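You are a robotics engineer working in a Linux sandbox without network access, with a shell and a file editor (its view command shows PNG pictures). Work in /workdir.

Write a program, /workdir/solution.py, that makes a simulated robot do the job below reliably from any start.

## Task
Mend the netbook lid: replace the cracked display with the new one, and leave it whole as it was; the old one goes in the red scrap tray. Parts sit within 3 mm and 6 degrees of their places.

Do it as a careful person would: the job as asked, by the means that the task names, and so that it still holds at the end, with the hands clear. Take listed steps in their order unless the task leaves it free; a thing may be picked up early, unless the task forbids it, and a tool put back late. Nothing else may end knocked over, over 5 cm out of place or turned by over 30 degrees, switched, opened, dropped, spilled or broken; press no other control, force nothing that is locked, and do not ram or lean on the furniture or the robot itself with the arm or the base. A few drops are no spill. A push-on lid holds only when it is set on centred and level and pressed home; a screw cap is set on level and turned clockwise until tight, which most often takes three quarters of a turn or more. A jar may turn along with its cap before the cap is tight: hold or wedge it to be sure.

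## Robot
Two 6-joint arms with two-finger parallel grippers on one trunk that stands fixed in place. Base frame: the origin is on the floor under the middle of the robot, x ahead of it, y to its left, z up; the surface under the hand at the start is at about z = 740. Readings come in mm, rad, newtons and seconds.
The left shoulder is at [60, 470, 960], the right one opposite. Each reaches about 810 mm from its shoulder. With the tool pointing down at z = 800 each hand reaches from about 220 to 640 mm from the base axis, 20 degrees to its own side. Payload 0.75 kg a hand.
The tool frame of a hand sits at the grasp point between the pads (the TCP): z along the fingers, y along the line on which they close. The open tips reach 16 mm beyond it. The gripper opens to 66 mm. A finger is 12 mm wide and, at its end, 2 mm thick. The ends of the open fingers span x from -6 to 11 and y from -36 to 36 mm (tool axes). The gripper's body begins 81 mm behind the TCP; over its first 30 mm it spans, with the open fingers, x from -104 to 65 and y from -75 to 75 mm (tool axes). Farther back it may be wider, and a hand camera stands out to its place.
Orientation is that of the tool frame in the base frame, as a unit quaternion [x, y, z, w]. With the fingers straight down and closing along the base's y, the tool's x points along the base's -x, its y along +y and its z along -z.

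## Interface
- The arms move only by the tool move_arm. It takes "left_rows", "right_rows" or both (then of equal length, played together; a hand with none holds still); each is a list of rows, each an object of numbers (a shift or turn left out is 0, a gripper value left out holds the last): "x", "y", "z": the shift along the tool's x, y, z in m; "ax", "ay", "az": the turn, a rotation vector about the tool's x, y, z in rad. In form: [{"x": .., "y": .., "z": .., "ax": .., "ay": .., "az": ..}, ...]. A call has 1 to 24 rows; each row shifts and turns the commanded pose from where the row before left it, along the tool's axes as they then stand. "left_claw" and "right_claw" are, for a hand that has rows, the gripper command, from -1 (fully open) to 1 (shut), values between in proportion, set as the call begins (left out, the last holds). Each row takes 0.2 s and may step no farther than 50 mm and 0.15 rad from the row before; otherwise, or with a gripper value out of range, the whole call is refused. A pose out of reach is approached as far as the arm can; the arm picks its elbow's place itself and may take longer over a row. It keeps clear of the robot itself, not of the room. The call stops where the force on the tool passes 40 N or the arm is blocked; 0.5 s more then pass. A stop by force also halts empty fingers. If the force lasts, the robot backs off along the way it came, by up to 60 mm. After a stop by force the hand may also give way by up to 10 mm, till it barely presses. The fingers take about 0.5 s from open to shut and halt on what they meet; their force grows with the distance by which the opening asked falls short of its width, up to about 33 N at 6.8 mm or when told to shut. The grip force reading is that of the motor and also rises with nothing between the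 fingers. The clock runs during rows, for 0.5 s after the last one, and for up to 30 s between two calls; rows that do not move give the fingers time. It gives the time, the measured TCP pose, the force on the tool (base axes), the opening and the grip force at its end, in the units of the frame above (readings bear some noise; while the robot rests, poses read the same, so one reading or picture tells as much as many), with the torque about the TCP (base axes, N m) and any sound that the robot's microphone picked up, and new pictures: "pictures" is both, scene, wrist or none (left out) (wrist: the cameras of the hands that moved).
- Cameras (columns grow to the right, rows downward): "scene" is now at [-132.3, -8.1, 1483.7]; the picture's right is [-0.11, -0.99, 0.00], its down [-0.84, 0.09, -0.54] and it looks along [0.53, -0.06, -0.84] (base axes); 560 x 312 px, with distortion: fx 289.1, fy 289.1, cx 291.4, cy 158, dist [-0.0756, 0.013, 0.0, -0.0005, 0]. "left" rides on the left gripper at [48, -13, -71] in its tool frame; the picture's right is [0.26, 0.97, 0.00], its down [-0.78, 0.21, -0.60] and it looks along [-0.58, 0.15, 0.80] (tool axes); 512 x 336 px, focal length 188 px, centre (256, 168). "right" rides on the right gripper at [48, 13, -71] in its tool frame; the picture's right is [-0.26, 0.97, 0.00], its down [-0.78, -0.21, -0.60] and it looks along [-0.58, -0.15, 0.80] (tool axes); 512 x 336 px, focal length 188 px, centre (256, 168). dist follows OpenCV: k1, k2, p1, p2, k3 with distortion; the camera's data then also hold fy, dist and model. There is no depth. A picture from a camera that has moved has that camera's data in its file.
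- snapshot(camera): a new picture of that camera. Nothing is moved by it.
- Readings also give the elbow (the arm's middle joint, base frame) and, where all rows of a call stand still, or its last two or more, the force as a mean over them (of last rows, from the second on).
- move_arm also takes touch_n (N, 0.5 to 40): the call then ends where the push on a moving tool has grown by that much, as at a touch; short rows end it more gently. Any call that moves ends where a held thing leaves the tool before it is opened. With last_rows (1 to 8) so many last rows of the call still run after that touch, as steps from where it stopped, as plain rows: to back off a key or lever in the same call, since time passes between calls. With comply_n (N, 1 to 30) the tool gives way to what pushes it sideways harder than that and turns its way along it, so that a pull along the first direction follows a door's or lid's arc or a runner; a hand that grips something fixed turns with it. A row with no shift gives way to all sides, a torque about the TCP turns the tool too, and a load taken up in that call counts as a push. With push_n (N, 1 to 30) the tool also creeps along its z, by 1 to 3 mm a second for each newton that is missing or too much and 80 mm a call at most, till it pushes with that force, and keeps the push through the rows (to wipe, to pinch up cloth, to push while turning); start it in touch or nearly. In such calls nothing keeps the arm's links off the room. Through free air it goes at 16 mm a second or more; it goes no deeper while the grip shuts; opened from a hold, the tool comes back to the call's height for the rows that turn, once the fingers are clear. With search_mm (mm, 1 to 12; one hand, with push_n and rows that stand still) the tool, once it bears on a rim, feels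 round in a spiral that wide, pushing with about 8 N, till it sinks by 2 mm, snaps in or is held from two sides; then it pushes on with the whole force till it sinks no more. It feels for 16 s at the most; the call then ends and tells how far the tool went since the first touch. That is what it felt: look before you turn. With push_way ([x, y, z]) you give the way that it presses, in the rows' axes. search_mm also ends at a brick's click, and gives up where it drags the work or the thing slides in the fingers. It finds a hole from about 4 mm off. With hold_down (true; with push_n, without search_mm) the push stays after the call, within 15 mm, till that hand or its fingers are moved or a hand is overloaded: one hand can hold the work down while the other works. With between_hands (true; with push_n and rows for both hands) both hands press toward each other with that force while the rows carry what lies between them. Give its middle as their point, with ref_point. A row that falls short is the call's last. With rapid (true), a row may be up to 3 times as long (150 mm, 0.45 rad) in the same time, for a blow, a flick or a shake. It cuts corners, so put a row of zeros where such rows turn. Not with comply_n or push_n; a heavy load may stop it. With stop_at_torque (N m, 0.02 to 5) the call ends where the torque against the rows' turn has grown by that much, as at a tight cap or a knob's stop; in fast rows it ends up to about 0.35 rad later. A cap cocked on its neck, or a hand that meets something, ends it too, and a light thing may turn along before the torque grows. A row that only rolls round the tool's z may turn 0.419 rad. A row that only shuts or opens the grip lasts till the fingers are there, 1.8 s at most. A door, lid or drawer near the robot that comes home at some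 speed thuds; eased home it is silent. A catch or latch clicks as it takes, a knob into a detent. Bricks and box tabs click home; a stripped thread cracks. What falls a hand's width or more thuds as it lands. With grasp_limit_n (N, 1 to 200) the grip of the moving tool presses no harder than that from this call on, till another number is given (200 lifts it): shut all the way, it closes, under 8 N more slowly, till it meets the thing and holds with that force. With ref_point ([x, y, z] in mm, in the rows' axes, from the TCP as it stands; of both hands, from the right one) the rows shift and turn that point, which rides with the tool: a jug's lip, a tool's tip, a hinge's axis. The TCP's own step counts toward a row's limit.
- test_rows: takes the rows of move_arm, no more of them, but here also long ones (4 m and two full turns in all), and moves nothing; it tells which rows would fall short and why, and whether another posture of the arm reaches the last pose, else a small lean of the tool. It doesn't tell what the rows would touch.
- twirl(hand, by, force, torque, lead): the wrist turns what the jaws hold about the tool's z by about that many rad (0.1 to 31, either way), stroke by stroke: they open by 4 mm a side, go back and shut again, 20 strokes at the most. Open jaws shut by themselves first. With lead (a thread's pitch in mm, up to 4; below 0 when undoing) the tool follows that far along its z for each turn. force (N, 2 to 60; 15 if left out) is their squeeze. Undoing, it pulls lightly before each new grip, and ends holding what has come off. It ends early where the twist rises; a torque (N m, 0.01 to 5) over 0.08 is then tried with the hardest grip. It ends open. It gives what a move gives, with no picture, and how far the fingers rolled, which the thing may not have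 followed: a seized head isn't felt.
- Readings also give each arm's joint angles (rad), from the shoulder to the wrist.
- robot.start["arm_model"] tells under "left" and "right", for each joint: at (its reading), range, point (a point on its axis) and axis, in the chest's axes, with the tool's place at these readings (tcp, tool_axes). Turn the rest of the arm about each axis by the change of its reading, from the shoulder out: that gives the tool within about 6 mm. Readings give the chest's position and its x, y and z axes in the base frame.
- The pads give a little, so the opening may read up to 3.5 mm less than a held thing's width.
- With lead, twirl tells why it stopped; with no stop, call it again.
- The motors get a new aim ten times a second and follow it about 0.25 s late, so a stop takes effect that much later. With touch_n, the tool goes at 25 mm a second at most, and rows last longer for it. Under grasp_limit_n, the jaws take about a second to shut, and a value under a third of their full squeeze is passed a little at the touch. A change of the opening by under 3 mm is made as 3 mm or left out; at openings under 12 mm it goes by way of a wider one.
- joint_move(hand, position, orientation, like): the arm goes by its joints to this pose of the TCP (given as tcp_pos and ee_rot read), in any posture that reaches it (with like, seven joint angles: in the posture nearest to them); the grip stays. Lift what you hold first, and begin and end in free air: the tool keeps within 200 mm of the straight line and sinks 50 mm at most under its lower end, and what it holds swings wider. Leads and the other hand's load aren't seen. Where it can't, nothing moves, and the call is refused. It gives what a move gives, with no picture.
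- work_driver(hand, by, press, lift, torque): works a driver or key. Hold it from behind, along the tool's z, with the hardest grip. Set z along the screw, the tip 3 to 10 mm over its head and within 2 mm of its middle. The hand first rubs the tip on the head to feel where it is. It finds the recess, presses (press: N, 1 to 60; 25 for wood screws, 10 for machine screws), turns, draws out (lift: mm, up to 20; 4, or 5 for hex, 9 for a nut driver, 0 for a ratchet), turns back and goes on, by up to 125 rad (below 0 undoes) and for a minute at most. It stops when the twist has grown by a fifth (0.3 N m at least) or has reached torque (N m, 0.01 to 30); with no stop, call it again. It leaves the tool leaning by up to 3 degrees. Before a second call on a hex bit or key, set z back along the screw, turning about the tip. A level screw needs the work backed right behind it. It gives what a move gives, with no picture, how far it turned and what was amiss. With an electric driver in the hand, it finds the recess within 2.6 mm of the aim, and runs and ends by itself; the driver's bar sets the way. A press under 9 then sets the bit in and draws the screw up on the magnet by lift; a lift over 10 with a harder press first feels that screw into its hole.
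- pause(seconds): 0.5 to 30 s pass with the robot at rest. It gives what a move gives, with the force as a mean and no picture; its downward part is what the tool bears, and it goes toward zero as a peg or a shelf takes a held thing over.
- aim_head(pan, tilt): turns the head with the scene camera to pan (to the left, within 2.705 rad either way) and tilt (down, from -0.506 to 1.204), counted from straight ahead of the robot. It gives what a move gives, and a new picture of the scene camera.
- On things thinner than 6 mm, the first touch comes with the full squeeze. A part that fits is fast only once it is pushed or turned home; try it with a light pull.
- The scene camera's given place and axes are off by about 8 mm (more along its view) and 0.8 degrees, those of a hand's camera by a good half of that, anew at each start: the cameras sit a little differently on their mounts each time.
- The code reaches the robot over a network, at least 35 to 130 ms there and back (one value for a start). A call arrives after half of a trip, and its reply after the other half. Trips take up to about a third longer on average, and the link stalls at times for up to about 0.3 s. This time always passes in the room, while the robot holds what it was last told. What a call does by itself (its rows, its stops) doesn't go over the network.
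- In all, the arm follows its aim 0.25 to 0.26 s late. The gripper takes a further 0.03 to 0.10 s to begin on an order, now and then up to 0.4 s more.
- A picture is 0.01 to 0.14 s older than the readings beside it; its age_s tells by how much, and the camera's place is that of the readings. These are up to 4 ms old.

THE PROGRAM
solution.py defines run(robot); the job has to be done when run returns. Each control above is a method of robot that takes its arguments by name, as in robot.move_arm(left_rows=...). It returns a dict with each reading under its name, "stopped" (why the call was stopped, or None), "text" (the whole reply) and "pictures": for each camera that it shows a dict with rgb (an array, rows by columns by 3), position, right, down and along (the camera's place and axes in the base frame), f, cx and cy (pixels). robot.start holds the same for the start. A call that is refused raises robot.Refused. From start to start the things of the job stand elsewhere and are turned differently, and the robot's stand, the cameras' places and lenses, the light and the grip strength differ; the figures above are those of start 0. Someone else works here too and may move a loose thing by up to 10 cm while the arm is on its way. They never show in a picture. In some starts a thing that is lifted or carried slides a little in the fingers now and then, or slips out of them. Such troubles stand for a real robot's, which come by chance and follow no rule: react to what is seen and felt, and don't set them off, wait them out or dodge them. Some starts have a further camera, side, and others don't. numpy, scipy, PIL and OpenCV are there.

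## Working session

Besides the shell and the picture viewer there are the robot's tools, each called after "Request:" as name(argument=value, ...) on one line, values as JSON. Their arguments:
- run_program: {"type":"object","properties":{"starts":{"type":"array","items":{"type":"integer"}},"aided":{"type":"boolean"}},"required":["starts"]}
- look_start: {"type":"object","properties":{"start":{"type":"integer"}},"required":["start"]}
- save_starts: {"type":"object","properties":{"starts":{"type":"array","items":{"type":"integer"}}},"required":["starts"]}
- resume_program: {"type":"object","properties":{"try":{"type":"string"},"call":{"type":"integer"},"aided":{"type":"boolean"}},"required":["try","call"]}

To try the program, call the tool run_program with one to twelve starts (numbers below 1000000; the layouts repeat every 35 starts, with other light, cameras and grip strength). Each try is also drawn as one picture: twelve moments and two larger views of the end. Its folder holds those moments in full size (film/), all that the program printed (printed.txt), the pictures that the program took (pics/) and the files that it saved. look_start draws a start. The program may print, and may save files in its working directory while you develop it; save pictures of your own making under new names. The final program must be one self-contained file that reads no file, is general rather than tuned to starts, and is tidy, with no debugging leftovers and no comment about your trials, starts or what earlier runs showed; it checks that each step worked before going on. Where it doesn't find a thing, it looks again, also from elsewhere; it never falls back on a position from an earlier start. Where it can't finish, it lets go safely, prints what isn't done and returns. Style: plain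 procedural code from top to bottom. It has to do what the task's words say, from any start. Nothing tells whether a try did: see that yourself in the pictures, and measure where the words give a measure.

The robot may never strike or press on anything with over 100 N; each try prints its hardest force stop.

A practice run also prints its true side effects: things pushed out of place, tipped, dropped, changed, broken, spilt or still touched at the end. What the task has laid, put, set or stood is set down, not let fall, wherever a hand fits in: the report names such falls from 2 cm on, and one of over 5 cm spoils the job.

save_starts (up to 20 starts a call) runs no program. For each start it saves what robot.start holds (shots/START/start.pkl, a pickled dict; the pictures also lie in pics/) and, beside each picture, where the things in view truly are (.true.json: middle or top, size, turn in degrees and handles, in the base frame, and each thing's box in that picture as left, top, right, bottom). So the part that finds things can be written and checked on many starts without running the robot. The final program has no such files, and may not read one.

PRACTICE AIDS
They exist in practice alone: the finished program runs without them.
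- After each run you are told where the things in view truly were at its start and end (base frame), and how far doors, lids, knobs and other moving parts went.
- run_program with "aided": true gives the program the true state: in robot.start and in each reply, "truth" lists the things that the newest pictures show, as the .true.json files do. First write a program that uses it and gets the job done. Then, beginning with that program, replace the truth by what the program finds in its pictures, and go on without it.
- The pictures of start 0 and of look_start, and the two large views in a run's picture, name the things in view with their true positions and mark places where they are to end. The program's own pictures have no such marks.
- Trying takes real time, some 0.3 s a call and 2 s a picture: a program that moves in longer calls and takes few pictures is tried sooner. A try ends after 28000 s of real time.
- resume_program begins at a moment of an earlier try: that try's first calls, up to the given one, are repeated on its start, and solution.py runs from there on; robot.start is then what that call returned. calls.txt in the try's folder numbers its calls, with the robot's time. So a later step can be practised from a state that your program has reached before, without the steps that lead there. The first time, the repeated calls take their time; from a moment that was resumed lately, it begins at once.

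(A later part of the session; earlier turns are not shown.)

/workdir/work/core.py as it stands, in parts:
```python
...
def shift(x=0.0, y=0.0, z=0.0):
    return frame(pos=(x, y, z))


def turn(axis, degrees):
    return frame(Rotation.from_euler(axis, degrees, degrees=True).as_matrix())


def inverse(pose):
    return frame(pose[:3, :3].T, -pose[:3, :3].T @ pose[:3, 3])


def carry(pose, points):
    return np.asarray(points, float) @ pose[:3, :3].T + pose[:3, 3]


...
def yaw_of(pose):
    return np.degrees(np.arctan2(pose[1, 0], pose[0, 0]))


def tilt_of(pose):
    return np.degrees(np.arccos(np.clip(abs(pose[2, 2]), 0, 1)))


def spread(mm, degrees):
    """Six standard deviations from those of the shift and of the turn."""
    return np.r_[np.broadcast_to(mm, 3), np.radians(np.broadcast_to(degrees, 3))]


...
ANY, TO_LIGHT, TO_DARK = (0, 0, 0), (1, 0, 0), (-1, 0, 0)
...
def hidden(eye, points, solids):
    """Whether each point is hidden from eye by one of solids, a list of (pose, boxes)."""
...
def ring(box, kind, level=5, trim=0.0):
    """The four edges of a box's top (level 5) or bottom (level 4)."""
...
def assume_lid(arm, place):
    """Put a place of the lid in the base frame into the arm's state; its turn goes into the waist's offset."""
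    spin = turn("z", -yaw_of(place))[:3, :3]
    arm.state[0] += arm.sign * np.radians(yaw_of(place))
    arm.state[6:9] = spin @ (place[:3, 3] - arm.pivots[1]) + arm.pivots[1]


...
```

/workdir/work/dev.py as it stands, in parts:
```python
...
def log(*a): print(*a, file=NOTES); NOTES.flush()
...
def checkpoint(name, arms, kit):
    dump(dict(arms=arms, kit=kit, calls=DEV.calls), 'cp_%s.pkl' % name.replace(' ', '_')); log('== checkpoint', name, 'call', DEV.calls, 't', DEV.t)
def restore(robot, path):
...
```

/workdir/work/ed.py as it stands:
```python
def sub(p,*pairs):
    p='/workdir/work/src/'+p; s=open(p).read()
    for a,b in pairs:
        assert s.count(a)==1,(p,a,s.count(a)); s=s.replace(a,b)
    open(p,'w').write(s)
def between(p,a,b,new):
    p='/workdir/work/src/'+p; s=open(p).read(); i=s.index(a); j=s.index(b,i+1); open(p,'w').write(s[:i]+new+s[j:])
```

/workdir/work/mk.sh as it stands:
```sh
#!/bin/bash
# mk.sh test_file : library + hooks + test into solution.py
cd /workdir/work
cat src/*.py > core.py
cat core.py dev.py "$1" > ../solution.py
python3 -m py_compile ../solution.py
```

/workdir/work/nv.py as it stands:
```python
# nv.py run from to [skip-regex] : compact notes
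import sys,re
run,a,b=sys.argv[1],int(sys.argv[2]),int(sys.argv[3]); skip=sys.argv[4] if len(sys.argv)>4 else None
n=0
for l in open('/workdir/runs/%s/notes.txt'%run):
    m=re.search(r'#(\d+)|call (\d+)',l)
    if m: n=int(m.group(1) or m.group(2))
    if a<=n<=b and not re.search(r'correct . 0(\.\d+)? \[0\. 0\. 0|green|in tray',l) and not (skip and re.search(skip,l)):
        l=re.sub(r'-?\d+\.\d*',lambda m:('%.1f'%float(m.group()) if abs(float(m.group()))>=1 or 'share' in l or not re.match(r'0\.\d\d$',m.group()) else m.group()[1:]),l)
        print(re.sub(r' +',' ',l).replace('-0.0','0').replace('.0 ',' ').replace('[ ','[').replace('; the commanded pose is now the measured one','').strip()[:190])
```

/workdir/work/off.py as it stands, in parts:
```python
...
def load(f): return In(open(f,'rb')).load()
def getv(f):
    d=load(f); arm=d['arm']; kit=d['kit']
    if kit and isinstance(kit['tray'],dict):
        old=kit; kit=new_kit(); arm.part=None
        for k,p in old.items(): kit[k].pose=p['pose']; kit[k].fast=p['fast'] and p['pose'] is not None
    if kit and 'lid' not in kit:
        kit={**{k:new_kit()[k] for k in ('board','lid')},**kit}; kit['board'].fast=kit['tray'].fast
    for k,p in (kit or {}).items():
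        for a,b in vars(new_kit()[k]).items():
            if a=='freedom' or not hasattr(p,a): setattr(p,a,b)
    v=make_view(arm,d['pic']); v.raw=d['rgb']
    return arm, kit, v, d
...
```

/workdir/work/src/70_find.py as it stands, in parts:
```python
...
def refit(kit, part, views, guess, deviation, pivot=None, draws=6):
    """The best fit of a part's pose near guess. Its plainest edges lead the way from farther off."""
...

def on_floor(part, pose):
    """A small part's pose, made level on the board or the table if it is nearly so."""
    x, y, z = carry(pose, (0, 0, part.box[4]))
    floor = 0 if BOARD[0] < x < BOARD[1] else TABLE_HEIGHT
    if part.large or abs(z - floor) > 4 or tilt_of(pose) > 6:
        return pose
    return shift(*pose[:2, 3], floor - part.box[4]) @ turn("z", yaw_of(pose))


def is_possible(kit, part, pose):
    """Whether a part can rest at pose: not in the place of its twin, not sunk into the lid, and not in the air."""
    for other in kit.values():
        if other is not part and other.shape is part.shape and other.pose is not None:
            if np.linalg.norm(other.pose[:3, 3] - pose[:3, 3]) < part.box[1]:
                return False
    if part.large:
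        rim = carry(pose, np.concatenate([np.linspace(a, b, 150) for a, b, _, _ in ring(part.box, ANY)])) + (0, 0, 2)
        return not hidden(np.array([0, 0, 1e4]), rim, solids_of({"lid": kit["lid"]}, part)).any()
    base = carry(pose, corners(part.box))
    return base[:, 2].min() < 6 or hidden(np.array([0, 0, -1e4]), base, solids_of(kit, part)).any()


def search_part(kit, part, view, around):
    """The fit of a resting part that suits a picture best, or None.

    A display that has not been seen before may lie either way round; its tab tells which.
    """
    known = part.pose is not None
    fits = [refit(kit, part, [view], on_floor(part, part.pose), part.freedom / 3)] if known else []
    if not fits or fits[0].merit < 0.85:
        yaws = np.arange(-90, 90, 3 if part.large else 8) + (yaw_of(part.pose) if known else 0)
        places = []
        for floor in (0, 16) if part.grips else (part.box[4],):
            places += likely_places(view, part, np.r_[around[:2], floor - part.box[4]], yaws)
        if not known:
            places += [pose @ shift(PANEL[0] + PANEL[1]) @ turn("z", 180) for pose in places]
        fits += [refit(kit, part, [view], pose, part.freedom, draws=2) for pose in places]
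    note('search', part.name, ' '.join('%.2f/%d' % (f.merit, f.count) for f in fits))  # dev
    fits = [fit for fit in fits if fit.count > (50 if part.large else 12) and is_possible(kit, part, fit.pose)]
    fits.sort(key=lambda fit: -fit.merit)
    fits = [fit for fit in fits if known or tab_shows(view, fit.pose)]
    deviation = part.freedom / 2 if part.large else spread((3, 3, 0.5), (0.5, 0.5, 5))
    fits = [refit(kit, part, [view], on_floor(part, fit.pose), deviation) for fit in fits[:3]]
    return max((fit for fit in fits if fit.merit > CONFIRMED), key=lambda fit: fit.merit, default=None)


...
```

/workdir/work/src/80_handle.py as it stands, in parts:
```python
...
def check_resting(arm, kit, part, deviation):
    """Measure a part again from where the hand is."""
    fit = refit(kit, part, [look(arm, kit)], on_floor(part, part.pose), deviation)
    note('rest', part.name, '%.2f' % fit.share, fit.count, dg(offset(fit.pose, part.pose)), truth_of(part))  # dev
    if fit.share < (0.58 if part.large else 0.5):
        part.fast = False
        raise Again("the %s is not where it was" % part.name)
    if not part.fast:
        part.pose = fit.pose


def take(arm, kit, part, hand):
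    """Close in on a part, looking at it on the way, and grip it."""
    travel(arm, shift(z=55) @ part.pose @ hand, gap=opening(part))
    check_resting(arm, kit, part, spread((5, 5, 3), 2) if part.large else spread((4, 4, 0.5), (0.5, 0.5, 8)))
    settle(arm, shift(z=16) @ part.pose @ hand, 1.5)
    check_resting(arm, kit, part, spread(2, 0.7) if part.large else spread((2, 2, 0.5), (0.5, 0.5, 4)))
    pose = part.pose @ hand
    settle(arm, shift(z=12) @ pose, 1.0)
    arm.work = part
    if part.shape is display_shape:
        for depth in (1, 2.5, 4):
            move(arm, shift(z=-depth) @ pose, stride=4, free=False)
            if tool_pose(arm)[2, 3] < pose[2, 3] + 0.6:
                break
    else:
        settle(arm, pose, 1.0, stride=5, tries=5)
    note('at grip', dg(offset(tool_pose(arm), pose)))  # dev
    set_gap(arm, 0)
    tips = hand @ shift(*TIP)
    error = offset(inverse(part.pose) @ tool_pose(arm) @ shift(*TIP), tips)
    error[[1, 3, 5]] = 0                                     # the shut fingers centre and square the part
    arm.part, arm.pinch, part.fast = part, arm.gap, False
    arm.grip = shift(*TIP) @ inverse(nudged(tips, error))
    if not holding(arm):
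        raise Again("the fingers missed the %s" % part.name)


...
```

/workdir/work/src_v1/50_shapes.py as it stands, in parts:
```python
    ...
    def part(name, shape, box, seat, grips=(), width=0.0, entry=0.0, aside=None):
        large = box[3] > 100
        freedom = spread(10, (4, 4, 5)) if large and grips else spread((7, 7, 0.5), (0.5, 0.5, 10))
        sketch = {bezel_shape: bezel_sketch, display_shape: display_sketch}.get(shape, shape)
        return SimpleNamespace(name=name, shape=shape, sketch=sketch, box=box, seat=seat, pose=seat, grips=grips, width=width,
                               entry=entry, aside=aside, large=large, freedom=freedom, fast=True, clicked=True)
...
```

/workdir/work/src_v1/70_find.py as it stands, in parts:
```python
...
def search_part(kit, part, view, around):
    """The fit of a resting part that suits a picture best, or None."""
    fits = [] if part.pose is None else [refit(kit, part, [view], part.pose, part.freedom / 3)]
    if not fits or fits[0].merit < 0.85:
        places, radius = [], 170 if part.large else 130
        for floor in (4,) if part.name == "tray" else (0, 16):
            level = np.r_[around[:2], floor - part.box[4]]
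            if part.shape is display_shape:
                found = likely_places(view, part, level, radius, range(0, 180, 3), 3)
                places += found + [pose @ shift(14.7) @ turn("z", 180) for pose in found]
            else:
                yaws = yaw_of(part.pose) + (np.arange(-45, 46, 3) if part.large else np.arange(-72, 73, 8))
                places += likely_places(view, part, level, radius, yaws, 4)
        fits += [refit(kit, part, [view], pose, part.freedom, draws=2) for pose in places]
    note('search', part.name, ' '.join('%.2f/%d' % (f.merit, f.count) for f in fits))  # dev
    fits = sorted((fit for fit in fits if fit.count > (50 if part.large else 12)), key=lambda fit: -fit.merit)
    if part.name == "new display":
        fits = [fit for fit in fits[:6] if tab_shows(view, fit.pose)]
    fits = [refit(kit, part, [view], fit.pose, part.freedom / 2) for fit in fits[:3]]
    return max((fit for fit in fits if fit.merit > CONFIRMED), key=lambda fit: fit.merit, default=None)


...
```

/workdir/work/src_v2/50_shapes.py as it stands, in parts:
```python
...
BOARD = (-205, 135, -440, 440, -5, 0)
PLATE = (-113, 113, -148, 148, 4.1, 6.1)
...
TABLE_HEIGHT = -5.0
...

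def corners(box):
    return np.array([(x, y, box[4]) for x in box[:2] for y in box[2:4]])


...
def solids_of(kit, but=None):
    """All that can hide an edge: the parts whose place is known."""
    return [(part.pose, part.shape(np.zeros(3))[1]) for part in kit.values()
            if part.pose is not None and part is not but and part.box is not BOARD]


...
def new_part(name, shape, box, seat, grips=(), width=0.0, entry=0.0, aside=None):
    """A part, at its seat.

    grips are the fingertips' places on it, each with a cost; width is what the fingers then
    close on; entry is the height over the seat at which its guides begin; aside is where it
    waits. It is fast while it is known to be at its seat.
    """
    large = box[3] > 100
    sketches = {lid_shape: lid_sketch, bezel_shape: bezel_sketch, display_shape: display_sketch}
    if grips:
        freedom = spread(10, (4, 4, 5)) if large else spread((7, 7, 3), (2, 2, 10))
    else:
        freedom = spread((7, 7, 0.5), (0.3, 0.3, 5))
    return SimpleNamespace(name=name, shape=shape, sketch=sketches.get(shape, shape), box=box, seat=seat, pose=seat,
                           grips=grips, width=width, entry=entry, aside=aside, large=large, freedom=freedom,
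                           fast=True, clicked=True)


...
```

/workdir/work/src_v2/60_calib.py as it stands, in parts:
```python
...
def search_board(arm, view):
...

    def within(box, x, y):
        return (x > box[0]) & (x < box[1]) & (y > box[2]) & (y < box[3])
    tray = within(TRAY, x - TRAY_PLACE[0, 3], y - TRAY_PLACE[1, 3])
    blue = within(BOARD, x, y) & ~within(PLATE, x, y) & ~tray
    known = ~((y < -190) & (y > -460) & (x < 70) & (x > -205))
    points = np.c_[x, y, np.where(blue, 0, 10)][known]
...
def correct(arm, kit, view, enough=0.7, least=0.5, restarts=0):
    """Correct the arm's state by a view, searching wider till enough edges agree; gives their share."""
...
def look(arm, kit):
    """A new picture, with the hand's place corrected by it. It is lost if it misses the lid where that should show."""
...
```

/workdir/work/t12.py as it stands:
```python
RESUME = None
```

Request:
run_program(starts=[70,71,73], aided=true)

```text
start 70: the program ran to its end; ended at 1799 s after 962 calls; force stops 0; side effects: none; picture: runs/029_start70/film.png
truly, at the start (base frame, mm): new display middle [402.0, -381.0, 759.0], turned -109.0 degrees; black bezel middle [493.0, 0.0, 764.0], turned -90.0 degrees; grey hinge cover middle [396.0, 92.0, 764.0], turned -90.0 degrees; grey hinge cover middle [396.0, -92.0, 764.0], turned -90.0 degrees; cracked display middle [497.0, 0.0, 760.0], turned -90.0 degrees; lid scrap top [386.0, 300.0, 749.0], turned -90.0 degrees; red scrap tray middle [386.0, 300.0, 756.0], turned -90.0 degrees; blue kit board middle [458.0, 0.0, 746.0], turned -90.0 degrees; netbook lid middle [493.0, 0.0, 757.0], turned -90.0 degrees
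truly, at the end (base frame, mm): new display middle [499.0, -2.0, 760.0], turned -90.0 degrees; black bezel middle [495.0, -1.0, 764.0], turned -90.0 degrees; grey hinge cover middle [350.0, 66.0, 754.0], turned 91.0 degrees; cracked display middle [391.0, 300.0, 755.0], turned -89.0 degrees; lid scrap top [388.0, 300.0, 749.0], turned -90.0 degrees; red scrap tray middle [388.0, 300.0, 756.0], turned -90.0 degrees
DROP left cover [-136.   85.   49.] T(-129 87 9 yaw -13 tilt 0)
Trying again: dropped
DROP right cover [-108.  -92.   44.] T(-138 -94 9 yaw -1 tilt 180)
Trying again: dropped
DROP plug [-151.    1.   40.] T(-151 1 5 yaw -8 tilt 0)
Trying again: dropped
Trying again: the new display has slid in the fingers
DROP plug [-104.   -1.   39.] T(-105 -1 11 yaw 0 tilt 0)
Trying again: dropped
Trying again: the plug does not lie at its seat
Trying again: the right arm cannot reach [-79.  -0.  24.]
Trying again: the fingers missed the plug
DROP left cover [-118.   90.   47.] T(-135 90 12 yaw -11 tilt 90)
Trying again: dropped
Trying again: the left cover does not lie at its seat
Trying again: the fingers missed the left cover
Trying again: the left cover does not lie at its seat
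Trying again: the left cover does not go on
Trying again: the left cover is not where it was
Trying again: the left cover does not go on
Trying again: the left cover does not go on
Stopped: too many tries went wrong
Not done: put in the left cover, put in the right cover

start 71: the program ran to its end; ended at 1093 s after 700 calls; force stops 1, the hardest at 40 N; side effects: none; picture: runs/029_start71/film.png
truly, at the start (base frame, mm): new display middle [370.0, -339.0, 759.0], turned 93.0 degrees; black bezel middle [493.0, 0.0, 764.0], turned -90.0 degrees; grey hinge cover middle [396.0, 92.0, 764.0], turned -90.0 degrees; grey hinge cover middle [396.0, -92.0, 764.0], turned -90.0 degrees; cracked display middle [497.0, 0.0, 760.0], turned -90.0 degrees; lid scrap top [386.0, 300.0, 749.0], turned -90.0 degrees; red scrap tray middle [386.0, 300.0, 756.0], turned -90.0 degrees; blue kit board middle [458.0, 0.0, 746.0], turned -90.0 degrees; netbook lid middle [493.0, 0.0, 757.0], turned -90.0 degrees
truly, at the end (base frame, mm): new display middle [497.0, 0.0, 760.0], turned -90.0 degrees; black bezel middle [493.0, 0.0, 764.0], turned -90.0 degrees; grey hinge cover middle [332.0, 80.0, 757.0], turned -93.0 degrees; grey hinge cover middle [336.0, -81.0, 754.0], turned -91.0 degrees; cracked display middle [383.0, 310.0, 755.0], turned -89.0 degrees; lid scrap top [396.0, 301.0, 749.0], turned -89.0 degrees; red scrap tray middle [396.0, 301.0, 756.0], turned -89.0 degrees
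DROP left cover [-112.   92.   48.] T(-133 100 12 yaw -14 tilt 90)
Trying again: dropped
DROP right cover [-124.  -88.   44.] T(-120 -88 9 yaw 0 tilt 0)
Trying again: dropped
DROP plug [-106.   -1.   40.] T(-108 0 11 yaw 0 tilt 0)
Trying again: dropped
Trying again: the fingers missed the plug
DROP plug [-123.   -4.   32.] T(-126 -5 5 yaw -1 tilt 0)
Trying again: dropped
Trying again: the plug is not where it was
Trying again: the fingers missed the left cover
Trying again: the fingers missed the left cover
DROP left cover [-99. 258.  46.] 
Trying again: dropped
Trying again: the fingers missed the left cover
Trying again: the fingers missed the left cover
Trying again: the fingers missed the left cover
Trying again: the fingers missed the left cover
Trying again: the fingers missed the left cover
Stopped: too many tries went wrong
Not done: put in the left cover, put in the right cover

start 73: the program ran to its end; ended at 605 s after 339 calls; force stops 0; side effects: none; picture: runs/029_start73/film.png
truly, at the start (base frame, mm): new display middle [397.0, -380.0, 759.0], turned -88.0 degrees; black bezel middle [493.0, 0.0, 764.0], turned -90.0 degrees; grey hinge cover middle [396.0, 92.0, 764.0], turned -90.0 degrees; grey hinge cover middle [396.0, -92.0, 764.0], turned -90.0 degrees; cracked display middle [497.0, 0.0, 760.0], turned -90.0 degrees; lid scrap top [386.0, 300.0, 749.0], turned -90.0 degrees; blue kit board middle [458.0, 0.0, 746.0], turned -90.0 degrees; netbook lid middle [493.0, 0.0, 757.0], turned -90.0 degrees; red scrap tray middle [386.0, 300.0, 756.0], turned -90.0 degrees; lid leaflet middle [750.0, -23.0, 873.0], turned -87.0 degrees
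truly, at the end (base frame, mm): new display middle [397.0, -380.0, 759.0], turned -89.0 degrees; white video plug middle [350.0, -1.0, 750.0], turned -91.0 degrees; black bezel middle [496.0, 584.0, 745.0], turned -90.0 degrees; grey hinge cover middle [334.0, 78.0, 754.0], turned -89.0 degrees; grey hinge cover middle [337.0, -79.0, 754.0], turned -90.0 degrees; cracked display middle [492.0, 5.0, 760.0], turned -92.0 degrees; lid scrap top [386.0, 300.0, 749.0], turned -90.0 degrees; red scrap tray middle [386.0, 300.0, 756.0], turned -90.0 degrees
DROP left cover [-120.   87.   48.] T(-155 88 9 yaw 1 tilt 180)
Trying again: dropped
DROP right cover [-160.  -80.   47.] T(-156 -80 9 yaw 0 tilt 0)
Trying again: dropped
Trying again: the right cover is not where it was
DROP plug [-119.   -2.   40.] T(-143 -1 5 yaw -1 tilt 180)
Trying again: dropped
Trying again: the plug is not where it was
Trying again: the plug slipped from the fingers
Trying again: the plug is not where it was
Trying again: the plug is not where it was
Trying again: the plug is not where it was
Trying again: the fingers missed the plug
Trying again: the plug is not where it was
Stopped: too many tries went wrong
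Not done: take off the plug, scrap the old display, put in the new display, put in the plug, put in the bezel, put in the left cover, put in the right cover
```

```bash
cd /workdir/work; cat > slips.py <<'E'
import pickle,glob,re,numpy as np,collections
tot=collections.Counter(); T=collections.Counter(); D=collections.Counter(); ev=collections.Counter()
for f in sorted(glob.glob('../runs/02[0-8]*/log.pkl')):
    L=pickle.load(open(f,'rb')); held={}
    for i,(n,name,kw,r) in enumerate(L):
        for s in ('left','right'):
            if s+'_rows' not in kw: continue
            g=r[s+'_finger_gap']; p=np.array(r[s+'_tcp_pos'])
            if kw.get(s+'_claw')==1 and g>3: held[s]=dict(kind='display' if g<10 else 'bezel' if g<22 else 'plug' if g<26 else 'cover',t=r['t'],p=p,last=p,d=0,g=g); tot[held[s]['kind']]+=1; continue
            h=held.get(s)
            if not h: continue
            h['d']+=np.linalg.norm(p-h['last']); h['last']=p
            out='left the tool' in (r['stopped'] or '') or (g<2 and s+'_claw' not in kw)
            if out or s+'_claw' in kw:
                T[h['kind']]+=r['t']-h['t']; D[h['kind']]+=h['d']; del held[s]
                if out: ev[h['kind']]+=1
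for k in tot: print(k,'grips',tot[k],'s %.0f'%T[k],'m %.1f'%(D[k]/1000),'slips',ev[k])
E
python3 slips.py
```

```text
cover grips 158 s 3285 m 20.3 slips 0
bezel grips 91 s 3286 m 53.1 slips 4
plug grips 80 s 1556 m 12.1 slips 0
display grips 114 s 3434 m 47.0 slips 7
```

```bash
cd /workdir/work; for r in 70 71 73; do grep "checkpoint\|AGAIN" ../runs/029_start$r/notes.txt | cut -c1-60 | tr '\n' ';' | sed 's/== checkpoint/CP/g' | cut -c1-900; echo; done
```

```text
CP 0 call 42 t 73.0;#57 AGAIN dropped;CP 1 call 96 t 158.2;#111 AGAIN dropped;CP 2 call 141 t 222.4;CP 3 call 176 t 276.1;#196 AGAIN dropped;CP 4 call 232 t 366.0;CP 5 call 266 t 418.2;#293 AGAIN the new display has slid in the fingers;CP 6 call 338 t 523.1;#360 AGAIN dropped;#401 AGAIN the plug does not lie at its seat;#421 AGAIN the right arm cannot reach [-79.  -0.  24.];#446 AGAIN the fingers missed the plug;CP 7 call 516 t 834.2;CP 8 call 595 t 954.9;#614 AGAIN dropped;#660 AGAIN the left cover does not lie at its seat;#679 AGAIN the fingers missed the left cover;#728 AGAIN the left cover does not lie at its seat;#794 AGAIN the left cover does not go on;#829 AGAIN the left cover is not where it was;#885 AGAIN the left cover does not go on;#947 AGAIN the left cover does not go on;

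CP 0 call 42 t 72.2;#58 AGAIN dropped;CP 1 call 93 t 145.7;#111 AGAIN dropped;CP 2 call 143 t 213.4;CP 3 call 181 t 266.9;#199 AGAIN dropped;#226 AGAIN the fingers missed the plug;CP 4 call 271 t 403.2;CP 5 call 305 t 450.6;CP 6 call 356 t 528.2;#379 AGAIN dropped;#393 AGAIN the plug is not where it was;CP 7 call 434 t 651.2;CP 8 call 507 t 753.9;#524 AGAIN the fingers missed the left cover;#548 AGAIN the fingers missed the left cover;#576 AGAIN dropped;#599 AGAIN the fingers missed the left cover;#622 AGAIN the fingers missed the left cover;#644 AGAIN the fingers missed the left cover;#666 AGAIN the fingers missed the left cover;#688 AGAIN the fingers missed the left cover;

CP 0 call 42 t 73.3;#57 AGAIN dropped;CP 1 call 91 t 146.1;#107 AGAIN dropped;#119 AGAIN the right cover is not where it was;CP 2 call 149 t 228.3;CP 3 call 183 t 277.1;#202 AGAIN dropped;#229 AGAIN the plug is not where it was;#248 AGAIN the plug slipped from the fingers;#273 AGAIN the plug is not where it was;#287 AGAIN the plug is not where it was;#301 AGAIN the plug is not where it was;#318 AGAIN the fingers missed the plug;#331 AGAIN the plug is not where it was;
```

```bash
cd /workdir/work; python3 nv.py 029_start70 360 516 'wide|correct' | cut -c1-150; echo; python3 nv.py 029_start71 199 262 'wide|correct'| cut -c1-150;  python3 nv.py 029_start71 379 405 'wide|correct'| cut -c1-150; echo; python3 nv.py 029_start73 107 130 'wide|correct'| cut -c1-150
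```

```text
#360 AGAIN dropped
#369 search plug .40/13 .96/25 .17/2 .71/17 .67/8 .93/29 .58/18 .65/22 .28/12
#369 found plug [-103 -1.7 10.5] .96 yaw -1.6 tilt 0 T(-105 -1 11 yaw 0 tilt 0)
#369 plan plug right [-1 0 -5.0] [.21 0 -1.0] spin 2
#372 rest plug .69 22 [.95 .37 .02 0 0 -0.7] T(-105 -1 11 yaw 0 tilt 0)
#375 rest plug .53 21 [.36 -0.3 0 0 .04 1.7] T(-105 -1 11 yaw 0 tilt 0)
#378 blocked [1 2.1 3.1] [0.5 2.6 7.5]
#379 at grip [.87 1.9 3.2 0.3 -0.4 .06]
#382 held plug .78 32 gap 23.3 change [1.9 0 0 .06 3.7 0] pose [-26.1 -3.1 13.3 -0.4 3.9 -0.9] T(-106 -3 37 yaw -1 tilt 1)
#384 held plug .78 32 gap 23.3 change [.04 0 0 0 -0.2 0 ] pose [-1.8 -1 14.7 -0.3 .06 .01] T(-82 -1 38 yaw 0 tilt 3)
#388 held plug .71 29 gap 23.3 change [.01 0 0 0 -0.1 0 ] pose [1.1 .19 10.4 .02 -0.5 .17] T(-79 0 33 yaw 0 tilt 4)
#392 hover [.33 .16 7 .05 .05 0]
#393 lowered 0 [-0.2 -1.1 -1.7 -0.1 0 -0.2 ] [-1.5 -4.3 3.6] False
#394 pressed 12 [-0.6 -1.5 -1.8 0 .19 -0.3] [-0.4 -0.9 15.7] False
#395 pressed 17 [-0.7 -1.6 -1.8 .19 .37 -0.5] [2.9 2.5 20.2] False
#396 pressed 22 [-1 -2.3 -2.1 .31 .86 -0.9] [4.4 4.1 25.1] False
#397 pressed 28 [-1.3 -2.7 -2.3 0.6 1.6 -1.4] [3.7 1.9 31.7] False
#401 final plug .30 [-1.2 -0.9 -0.8 0 .05 .01] False T(-84 -3 19 yaw 0 tilt 37)
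#401 AGAIN the plug does not lie at its seat
#407 search plug .39/12 .65/13 .50/7 .47/10 .57/12 1.0/32 .56/18 .50/18 .51/18
#407 found plug [-87.7 -2.5 26.5 ] 1 yaw -0.5 tilt 0.4 T(-84 -3 19 yaw 0 tilt 37)
#407 plan plug right [-1 0 -5.0] [.21 0 -1.0] spin 0
#409 rest plug .70 30 [-4.3 .04 -0.1 0 0 .43] T(-84 -3 19 yaw 0 tilt 37)
#412 rest plug .62 31 [1.8 -0.2 0.1 0 0 .25] T(-84 -3 19 yaw 0 tilt 37)
#414 at grip [-0.6 .26 .82 -0.1 .11 .15]
#417 held plug .85 35 gap 22.7 change [-1.1 0 .87 .03 -6.3 .04] pose [-16.5 -4 15.8 -0.5 -6.6 .27] T(-84 -4 30 yaw 0 tilt 37)
#419 held plug .79 31 gap 22.7 change [1.1 0 -1.7 0 -4.3 0 ] pose [1.4 -1.7 14.3 -0.1 -4.3 -0.4] T(-68 -2 29 yaw -1 tilt 30)
#421 held plug .93 37 gap 22.7 change [.13 .01 1.7 .02 -13.4 0 ] pose [-0.1 .07 10.1 .03 -13.5 .09] T(-70 0 23 yaw 0 tilt 26)
#421 AGAIN the right arm cannot reach [-79 0 24.0]
#434 search plug .81/26 .00/0 .17/2 .42/5 .08/1 .73/24 .62/18 .61/20 .53/19
#434 found plug [-74.5 1.2 34.4] .81 yaw 0.6 tilt 13.4 T(-68 1 18 yaw 0 tilt 16)
#434 plan plug right [-1 0 -5.0] [.21 0 -1.0] spin -1
#437 rest plug .88 44 [-2.2 .72 -0.6 .11 .04 -0.5 ] T(-68 1 18 yaw 0 tilt 16)
#441 rest plug .64 34 [-0.2 -0.6 0 0 -0.1 .09] T(-68 1 18 yaw 0 tilt 16)
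#445 at grip [-0.3 -0.6 -0.9 -0.1 .05 -0.2]
#446 AGAIN the fingers missed the plug
#456 search plug .84/26 .00/0 .33/4 .08/1 .25/3 .79/26 .48/16 .58/21 .42/14
#458 search plug .33/7 .42/5 .17/2 .50/6 .33/4 .71/15 .50/12 .62/13 .62/13
#458 found plug [-69.4 1.5 27.1] .79 yaw -1.9 tilt 0.4 T(-68 1 18 yaw 0 tilt 16)
#458 plan plug left [-1 0 -5.0] [.21 0 -1.0] spin 2
#460 rest plug .74 32 [-2 -0.4 .03 .01 0 1.7] T(-68 1 18 yaw 0 tilt 16)
#462 rest plug .81 43 [-1.4 -0.6 -0.1 .02 0 1.0] T(-68 1 18 yaw 0 tilt 16)
#466 at grip [.33 .28 .53 .12 -0.1 -0.2]
#469 held plug .63 24 gap 23.1 change [.33 0 .11 0 .21 0 ] pose [2.6 .27 15 -0.1 .43 .71] T(-68 0 30 yaw 1 tilt 18)
#471 held plug .68 26 gap 23.1 change [0 0 0 0 .25 0 ] pose [-0.5 -0.6 15.9 -0.1 .21 -0.2] T(-71 0 31 yaw 0 tilt 18)
#474 held plug .63 24 gap 23.1 change [0 0 .02 0 .13 0 ] pose [-0.3 .37 8.7 .21 .15 .04] T(-71 1 24 yaw 1 tilt 18)
#482 hover [.67 -0.3 7.9 -0.2 -0.1 .05]
#483 lowered 0 [2.1 0 4.1 -0.1 -0.3 .17] [0 3 9.4] False
#485 felt [3.8 -0.8 3.4 .18 .09 -0.5] [-10.7 11.2 11 ] False
#488 held plug .63 24 gap 23.1 change [.26 0 .04 0 .75 .01] pose [-0.5 .67 7.9 .31 1.4 .45] T(-72 1 23 yaw 0 tilt 14)
#492 blocked [-3.2 -1.3 .21] [-2.4 -0.7 4.3]
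#493 hover [-3.2 -1.2 7.3 .07 .39 -0.1]
#494 lowered 0 [-2 -2.1 5.4 -0.2 .23 -0.1] [-3.5 1.2 13.5] False
#496 stopped in row 2 (left hand): it sank and bears again, or is held from two sides
#496 felt [-3.3 -1 2.7 -0.3 0.1 0] [3 -3.1 3.5] False
#497 pressed 12 [-3.3 -0.9 1.7 -0.5 -0.2 0] [-3.1 3.2 19.6] False
#498 pressed 17 [-3.4 -1 1.6 -0.5 -0.3 0] [-1.3 1.1 23.2] False
#499 pressed 22 [-3.3 -1.1 1.4 -0.6 -0.4 -0.2] [2.4 -5 30.3] False
#500 pressed 28 [-3.5 -1.1 1.4 -0.7 -0.5 -0.3] [0.1 0.8 33.3] False
#504 final plug .68 [-0.1 .19 1 .03 -0.1 -0.1] False T(-74 0 18 yaw -1 tilt 0)
#504 misfit 0.2 1.0
#512 pushed right 10 [-76.9 -1.4 23.3] [-1.2 -1.6 16 ] False
#513 HEARD snap
#513 pushed right 16 [-76.6 -1.8 22.8] [-3.6 -5.3 20.3] True
== checkpoint 7 call 516 t 834.2

#199 AGAIN dropped
#208 search plug .37/13 .71/20 .57/16 .50/6 .50/7 .70/23 .47/14 .50/17 .59/16
#210 search plug .43/9 .74/14 .50/9 .50/6 .62/10 .86/18 .38/8 .62/13 .48/10
#210 found plug [-109 -3 26.5] .86 yaw -1.4 tilt 0.2 T(-108 0 11 yaw 0 tilt 0)
#210 plan plug right [-1 0 -6.0] [0 0 -1.0] spin 1
#212 rest plug .60 21 [-1.8 2.5 0 0 .01 1.5] T(-108 0 11 yaw 0 tilt 0)
#214 rest plug .67 34 [-0.7 0 0 0 0 -0.6] T(-108 0 11 yaw 0 tilt 0)
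#225 at grip [1.9 3.3 5.3 .49 -0.3 -0.1]
#226 AGAIN the fingers missed the plug
#236 search plug .84/26 .96/28 .67/8 .71/20 .00/0 .81/25 .60/21 .70/14 .78/14
#236 found plug [-105.8 .13 10.5] .97 yaw 0.2 tilt 0 T(-108 0 11 yaw 0 tilt 0)
#236 plan plug right [-1 0 -5.5] [0.1 0 -1.0] spin -0
#240 rest plug .77 30 [.25 -1.5 0 0 .01 .52] T(-108 0 11 yaw 0 tilt 0)
#248 rest plug .58 26 [1.2 -0.2 .07 0 .03 .19] T(-108 0 11 yaw 0 tilt 0)
#253 blocked [-0.3 -0.1 3.8] [-6.8 -10.5 11 ]
#254 at grip [0 .47 3.6 -0.1 .16 -0.1]
#257 held plug .60 24 gap 23.4 change [.33 0 .18 0 -0.1 0 ] pose [-29.7 -1.4 11.7 -0.2 .09 .71] T(-108 -1 34 yaw 0 tilt 0)
#260 held plug .55 22 gap 23.4 change [0 0 .05 0 .07 0 ] pose [-86.1 4 18.7 .21 -0.3 .41] T(-164 4 41 yaw 0 tilt 0)
#379 AGAIN dropped
#388 search plug .12/4 .90/28 .41/9 .46/6 .61/19 .65/22 .33/9 .48/13 .22/9
#388 found plug [-127.2 -5.5 10.5] .90 yaw -1.1 tilt 0 T(-126 -5 5 yaw -1 tilt 0)
#388 plan plug right [-1 0 -5.0] [.21 0 -1.0] spin 1
#391 rest plug 1 38 [0.5 0 0 0 0 .28] T(-126 -5 5 yaw -1 tilt 0)
#393 rest plug .20 10 [0.8 -0.2 .02 0 .02 .31] T(-168 37 5 yaw 23 tilt 0)
#393 AGAIN the plug is not where it was
#399 search plug .13/4 1.0/42 .50/6 .42/5 .54/7 .59/27 .54/13 .44/12 .44/11
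#399 found plug [-168.6 36.1 10.5] 1 yaw 23.4 tilt 0 T(-168 37 5 yaw 23 tilt 0)
#399 plan plug right [-1 0 -5.0] [.21 0 -1.0] spin -23
#402 rest plug 1 39 [.13 .54 0 0 .02 -0.7] T(-168 37 5 yaw 23 tilt 0)

#107 AGAIN dropped
#116 search right cover .29/9 1.0/28 .58/7 .58/7 .52/13 .53/16 .58/11 .69/9 .48/11
#116 found right cover [-160.7 -80.9 17 ] 1 yaw 0 tilt 0 T(-156 -80 9 yaw 0 tilt 0)
#116 plan right cover right [-1.7 0 -10.5] [0 0 -1.0] spin -0
#119 rest right cover .00 0 [0 0 0 .01 .02 0 ] T(-176 -29 9 yaw 12 tilt 0)
#119 AGAIN the right cover is not where it was
#125 search right cover .00/0 .92/36 .75/9 .40/10 .50/6 .74/32 .64/9 .61/8 .63/12
#125 found right cover [-190.3 -2.4 17.0] .90 yaw 14.8 tilt 0 T(-159 78 9 yaw 1 tilt 180) T(-185 -1 9 yaw 15 tilt 0)
#125 plan right cover right [-1.7 0 -10.5] [0 0 -1.0] spin -15
#128 rest right cover .97 33 [.12 .38 .02 0 0 -0.3] T(-159 78 9 yaw 1 tilt 180) T(-185 -1 9 yaw 15 tilt 0)
```

```bash
cd /workdir/work; python3 - <<'E'
from ed import *
between('70_find.py','def on_floor','def is_possible','''def fit_resting(kit, part, view, guess, deviation):
    """Fit a part near guess. A small one that is about level on the board or the table is taken to stand there."""
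    x, y, z = carry(guess, (0, 0, part.box[4]))
    floor = 0 if BOARD[0] < x < BOARD[1] else TABLE_HEIGHT
    if not part.large and not within(PLATE, x, y) and abs(z - floor) < 5 and tilt_of(guess) < 10:
        guess = shift(*guess[:2, 3], floor - part.box[4]) @ turn("z", yaw_of(guess))
        deviation = deviation * [1, 1, 0.2, 0.2, 0.2, 1]
    return refit(kit, part, [view], guess, deviation)


''')
sub('70_find.py',
('''    base = carry(pose, corners(part.box))
    return base[:, 2].min() < 6 or hidden(np.array([0, 0, -1e4]), base, solids_of(kit, part)).any()
''','''    base = carry(pose, corners(part.box))
    if within(PLATE, *pose[:2, 3]):
        return base[:, 2].max() > PLATE[5] - 2.5
    return base[:, 2].min() < 5 or hidden(np.array([0, 0, -1e4]), base, solids_of(kit, part)).any()
'''),
('[refit(kit, part, [view], on_floor(part, part.pose), part.freedom / 3)]','[fit_resting(kit, part, view, part.pose, part.freedom / 3)]'),
('for floor in (0, 16) if part.grips else (part.box[4],):','for floor in part.floors:'),
('''    deviation = part.freedom / 2 if part.large else spread((3, 3, 0.5), (0.5, 0.5, 5))
    fits = [refit(kit, part, [view], on_floor(part, fit.pose), deviation) for fit in fits[:3]]
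''','''    fits = [fit_resting(kit, part, view, fit.pose, part.freedom / 2) for fit in fits[:3]]
'''))
sub('60_calib.py',
('''
    def within(box, x, y):
        return (x > box[0]) & (x < box[1]) & (y > box[2]) & (y < box[3])
''',''))
sub('50_shapes.py',
('''def corners(box):''','''def within(box, x, y):
    return (x > box[0]) & (x < box[1]) & (y > box[2]) & (y < box[3])


def corners(box):'''),
('''    if grips:
        freedom = spread(10, (4, 4, 5)) if large else spread((7, 7, 3), (2, 2, 10))
    else:
        freedom = spread((7, 7, 0.5), (0.3, 0.3, 5))
''','''    if not grips:
        floors, freedom = (box[4],), spread((7, 7, 0.5), (0.3, 0.3, 5))
    elif large:
        floors, freedom = (0, 16), spread(10, (4, 4, 5))
    else:
        floors, freedom = (0, 8, 20), spread((8, 8, 4), (3, 4, 14))
'''),
('''large=large, freedom=freedom,
                           fast=True, clicked=True)''','''large=large,
                           floors=floors, freedom=freedom, fast=True, clicked=True)'''),
('''    waits. It is fast while it is known to be at its seat.''','''    waits. A search for it tries the heights in floors, and freedom is how far a fit may stray
    from a rough guess. It is fast while it is known to be at its seat.'''))
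sub('80_handle.py',
('fit = refit(kit, part, [look(arm, kit)], on_floor(part, part.pose), deviation)','fit = fit_resting(kit, part, look(arm, kit), part.pose, deviation)'),
('spread((5, 5, 3), 2) if part.large else spread((4, 4, 0.5), (0.5, 0.5, 8)))','part.freedom / 2)'),
('spread(2, 0.7) if part.large else spread((2, 2, 0.5), (0.5, 0.5, 4)))','part.freedom / (5 if part.large else 3.5))'))
E
sed -i "s/if a=='freedom' or not/if a in ('freedom','floors') or not/" off.py; ./mk.sh t12.py; cat > srch.py <<'E'
from off import *
import sys,time
def truthpose(d,name,org=np.array([493,0,745])):
    return [(np.array(t['centre'])-org,t.get('tilt')) for t in d['truth'] if name.split()[-1] in t['name'] and 'centre' in t]
for spec in sys.argv[1:]:
    run,name,*calls=spec.split(':'); name=name.replace('_',' ')
    for k,c in enumerate(calls):
        f=glob.glob('../runs/%s/v%04d?.pkl'%(run,int(c)))[0]; arm,kit,v,d=getv(f); correct(arm,kit,v); p=kit[name]; t=time.time()
        if k==0: fit=search_part(kit,p,v,p.pose[:3,3])
        else: fit=fit_resting(kit,p,v,pose,p.freedom/(2 if k==1 else 3.5))
        if fit is None: print(spec,None); break
        pose=fit.pose; c0={'cover':(4.4,0,-8.5),'plug':(0,0,-5.25)}.get(name.split()[-1],(3.8,0,15.6))
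        print(run,c,'%.2f/%d'%(fit.merit,fit.count),carry(pose,c0),'yaw %.0f tilt %.0f'%(yaw_of(pose),tilt_of(pose)),truthpose(d,name),'%.1fs'%(time.time()-t))
E
python3 - <<'E'
s=open('/workdir/work/off.py').read()
if 'core.note' not in s: open('/workdir/work/off.py','a').write("\ncore.note=lambda *a:None\n")
E
python3 srch.py 029_start70:plug:369:372:375 029_start70:plug:407:409:412 029_start70:plug:458:460:462 029_start71:plug:210:212:214 029_start71:plug:236:240:248 029_start71:plug:399:402 029_start73:right_cover:125:128 027_start19:left_cover:322:324 028_start52:right_cover:383:386:388 028_start60:plug:317:320:322
```

```text
029_start70 369 1.00/29 [-105.6    -1.16   13.26] yaw 0 tilt 1 [(array([-105.,   -1.,   11.]), 0)] 4.6s
029_start70 372 1.00/44 [-105.33   -1.04   12.64] yaw 0 tilt 2 [(array([-105.,   -1.,   11.]), 0)] 0.0s
029_start70 375 0.93/56 [-104.8    -1.35   11.85] yaw -0 tilt 2 [(array([-105.,   -1.,   11.]), 0)] 0.0s
029_start70 407 0.97/30 [-85.36  -2.95  14.74] yaw 0 tilt 3 [(array([-84.,  -3.,  19.]), 37)] 4.6s
029_start70 409 0.82/32 [-85.47  -3.05  14.77] yaw 0 tilt 3 [(array([-84.,  -3.,  19.]), 37)] 0.2s
029_start70 412 0.64/30 [-85.57  -2.89  14.9 ] yaw -0 tilt 3 [(array([-84.,  -3.,  19.]), 37)] 0.2s
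029_start70 458 0.74/14 [-65.5   -0.18  13.62] yaw -0 tilt 1 [(array([-68.,   1.,  18.]), 16)] 4.7s
029_start70 460 0.63/22 [-68.15   1.33  13.25] yaw 1 tilt 1 [(array([-68.,   1.,  18.]), 16)] 0.2s
029_start70 462 0.44/19 [-67.84   1.04  13.35] yaw 1 tilt 1 [(array([-68.,   1.,  18.]), 16)] 0.2s
029_start71 210 0.71/15 [-109.98   -3.92   25.3 ] yaw -0 tilt 1 [(array([-108.,    0.,   11.]), 0)] 4.7s
029_start71 212 0.62/26 [-111.74   -0.53   25.08] yaw -0 tilt 0 [(array([-108.,    0.,   11.]), 0)] 0.2s
029_start71 214 0.58/31 [-112.91   -0.44   24.95] yaw -0 tilt 1 [(array([-108.,    0.,   11.]), 0)] 0.2s
029_start71 236 0.81/25 [-110.95   -0.37   19.7 ] yaw 0 tilt 1 [(array([-108.,    0.,   11.]), 0)] 0.3s
029_start71 240 0.73/35 [-110.47   -0.65   19.16] yaw -0 tilt 1 [(array([-108.,    0.,   11.]), 0)] 0.2s
029_start71 248 0.62/37 [-113.1    -0.73   18.92] yaw -1 tilt 1 [(array([-108.,    0.,   11.]), 0)] 0.2s
029_start71 399 1.00/41 [-168.56   36.14    5.27] yaw 23 tilt 0 [(array([-168.,   37.,    5.]), 0)] 2.9s
029_start71 402 1.00/39 [-168.43   36.67    5.25] yaw 23 tilt 0 [(array([-168.,   37.,    5.]), 0)] 0.0s
029_start73 125 0.90/35 [-186.05   -1.32    8.48] yaw 15 tilt 0 [(array([-159.,   78.,    9.]), 180), (array([-185.,   -1.,    9.]), 0)] 3.0s
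029_start73 128 0.97/33 [-185.91   -0.96    8.49] yaw 14 tilt 0 [(array([-159.,   78.,    9.]), 180), (array([-185.,   -1.,    9.]), 0)] 0.0s
027_start19 322 0.81/21 [-156.39   78.52    8.49] yaw -1 tilt 0 [(array([-156.,   28.,    9.]), 0), (array([-159., -131.,    9.]), 0)] 2.9s
027_start19 324 0.90/27 [-156.58   78.53    8.48] yaw -1 tilt 0 [(array([-156.,   28.,    9.]), 0), (array([-159., -131.,    9.]), 0)] 0.1s
028_start52 383 1.00/29 [-180.51 -169.04    8.48] yaw -13 tilt 0 [(array([-97.,  92.,  19.]), 0), (array([-180., -168.,    9.]), 0)] 2.9s
028_start52 386 0.86/30 [-180.58 -169.16    8.46] yaw -14 tilt 0 [(array([-97.,  92.,  19.]), 0), (array([-180., -168.,    9.]), 0)] 0.1s
028_start52 388 1.00/45 [-180.71 -168.87    8.47] yaw -14 tilt 0 [(array([-97.,  92.,  19.]), 0), (array([-180., -168.,    9.]), 0)] 0.0s
028_start60 317 1.00/24 [-130.46   16.95    5.25] yaw 3 tilt 0 [(array([-131.,  -33.,    5.]), 0)] 3.0s
028_start60 320 0.86/36 [-131.     16.81    5.26] yaw 2 tilt 0 [(array([-131.,  -33.,    5.]), 0)] 0.1s
028_start60 322 0.98/56 [-130.78   16.93    5.25] yaw 2 tilt 0 [(array([-131.,  -33.,    5.]), 0)] 0.0s
```

```bash
cd /workdir/work; python3 - <<'E'
from ed import *
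between('70_find.py','def is_possible','def search_part','''def is_possible(kit, part, pose):
    """Whether a part can rest at pose: not in the place of its twin, not sunk into the lid, and not in the air."""
    for other in kit.values():
        if other is not part and other.shape is part.shape and other.pose is not None:
            if np.linalg.norm(other.pose[:3, 3] - pose[:3, 3]) < part.box[1]:
                return False
    sky = np.array([0, 0, 1e4])
    if part.large:
        rim = carry(pose, np.concatenate([np.linspace(a, b, 150) for a, b, _, _ in ring(part.box, ANY)]))
        return not hidden(sky, rim + (0, 0, 2), solids_of({"lid": kit["lid"]}, part)).any()
    base = carry(pose, [(0, 0, part.box[4]), *corners(part.box)])
    if base[0, 2] < 3.5:
        return not within(PLATE, *base[0, :2])
    return base[0, 2] < 5 or hidden(sky, base - (0, 0, 5), solids_of(kit, part)).any()


''')
E
./mk.sh t12.py; python3 srch.py 029_start70:plug:369:372:375  029_start71:plug:208 029_start71:plug:210:212:214 029_start71:plug:236:240:248 028_start56:left_cover:521 028_start56:new_display:231 028_start56:new_display:276  028_start56:new_display:280 028_start56:new_display:306 028_start56:new_display:193 028_start63:bezel:305 028_start62:new_display:273
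```

```text
029_start70 369 1.00/29 [-105.6    -1.16   13.26] yaw 0 tilt 1 [(array([-105.,   -1.,   11.]), 0)] 3.8s
029_start70 372 1.00/44 [-105.33   -1.04   12.64] yaw 0 tilt 2 [(array([-105.,   -1.,   11.]), 0)] 0.0s
029_start70 375 0.93/56 [-104.8    -1.35   11.85] yaw -0 tilt 2 [(array([-105.,   -1.,   11.]), 0)] 0.0s
029_start71 208 0.84/27 [-108.35   -0.48   14.18] yaw -2 tilt 1 [(array([-108.,    0.,   11.]), 0)] 3.5s
029_start71 210 0.71/15 [-107.29   -0.5    13.31] yaw 0 tilt 1 [(array([-108.,    0.,   11.]), 0)] 2.8s
029_start71 212 0.75/24 [-108.01   -0.57   13.51] yaw -0 tilt 1 [(array([-108.,    0.,   11.]), 0)] 0.1s
029_start71 214 0.96/46 [-108.25   -0.63   13.44] yaw -0 tilt 1 [(array([-108.,    0.,   11.]), 0)] 0.0s
029_start71:plug:236:240:248 None
028_start56 521 1.00/31 [-97.75  92.52  19.73] yaw -1 tilt 1 [(array([-95., 110.,  19.]), 0), (array([-157.,  -80.,    9.]), 0)] 0.0s
028_start56 231 0.96/218 [  6.21 -11.24  20.11] yaw 4 tilt 1 [(array([ 1.,  0., 19.]), 2), (array([-105.,  303.,   10.]), 0)] 3.3s
028_start56:new_display:276 None
028_start56:new_display:280 None
028_start56 306 0.77/112 [ 21.2  -21.38  21.96] yaw 94 tilt 2 [(array([ 15., -11.,  23.]), 2), (array([-105.,  303.,   10.]), 0)] 5.1sTraceback (most recent call last):
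  File "/workdir/work/srch.py", line 9, in <module>
    if k==0: fit=search_part(kit,p,v,p.pose[:3,3])
                                     ~~~~~~^^^^^^
TypeError: 'NoneType' object is not subscriptable
```

```bash
cd /workdir/work; cat > t14.py <<'E'
RESUME = None
_carry_out = carry_out
COUNT = [0]
def carry_out(arms, kit, step, part):
    seed = int(abs(arms[0].robot.start['left_tcp_pos'][0]) * 10); k = COUNT[0]; COUNT[0] += 1
    if (k + seed) % 3 == 0:
        g = np.random.default_rng(seed + k); a = g.uniform(0, 6.28); r = g.uniform(15, 95)
        moved = shift(r * np.cos(a) * 0.6, r * np.sin(a)) @ turn('z', g.uniform(-15, 15))
        print('FAKE before step', k, moved[:2, 3].round(), round(yaw_of(moved)))
        for arm in arms: assume_lid(arm, shift(*arm.state[6:9]) @ moved)
        for p in kit.values():
            if not p.fast and p.pose is not None: p.pose = inverse(moved) @ p.pose
            if p.aside is not None: p.aside = inverse(moved) @ p.aside
    _carry_out(arms, kit, step, part)
E
./mk.sh t14.py
```

```text
(no output)
```

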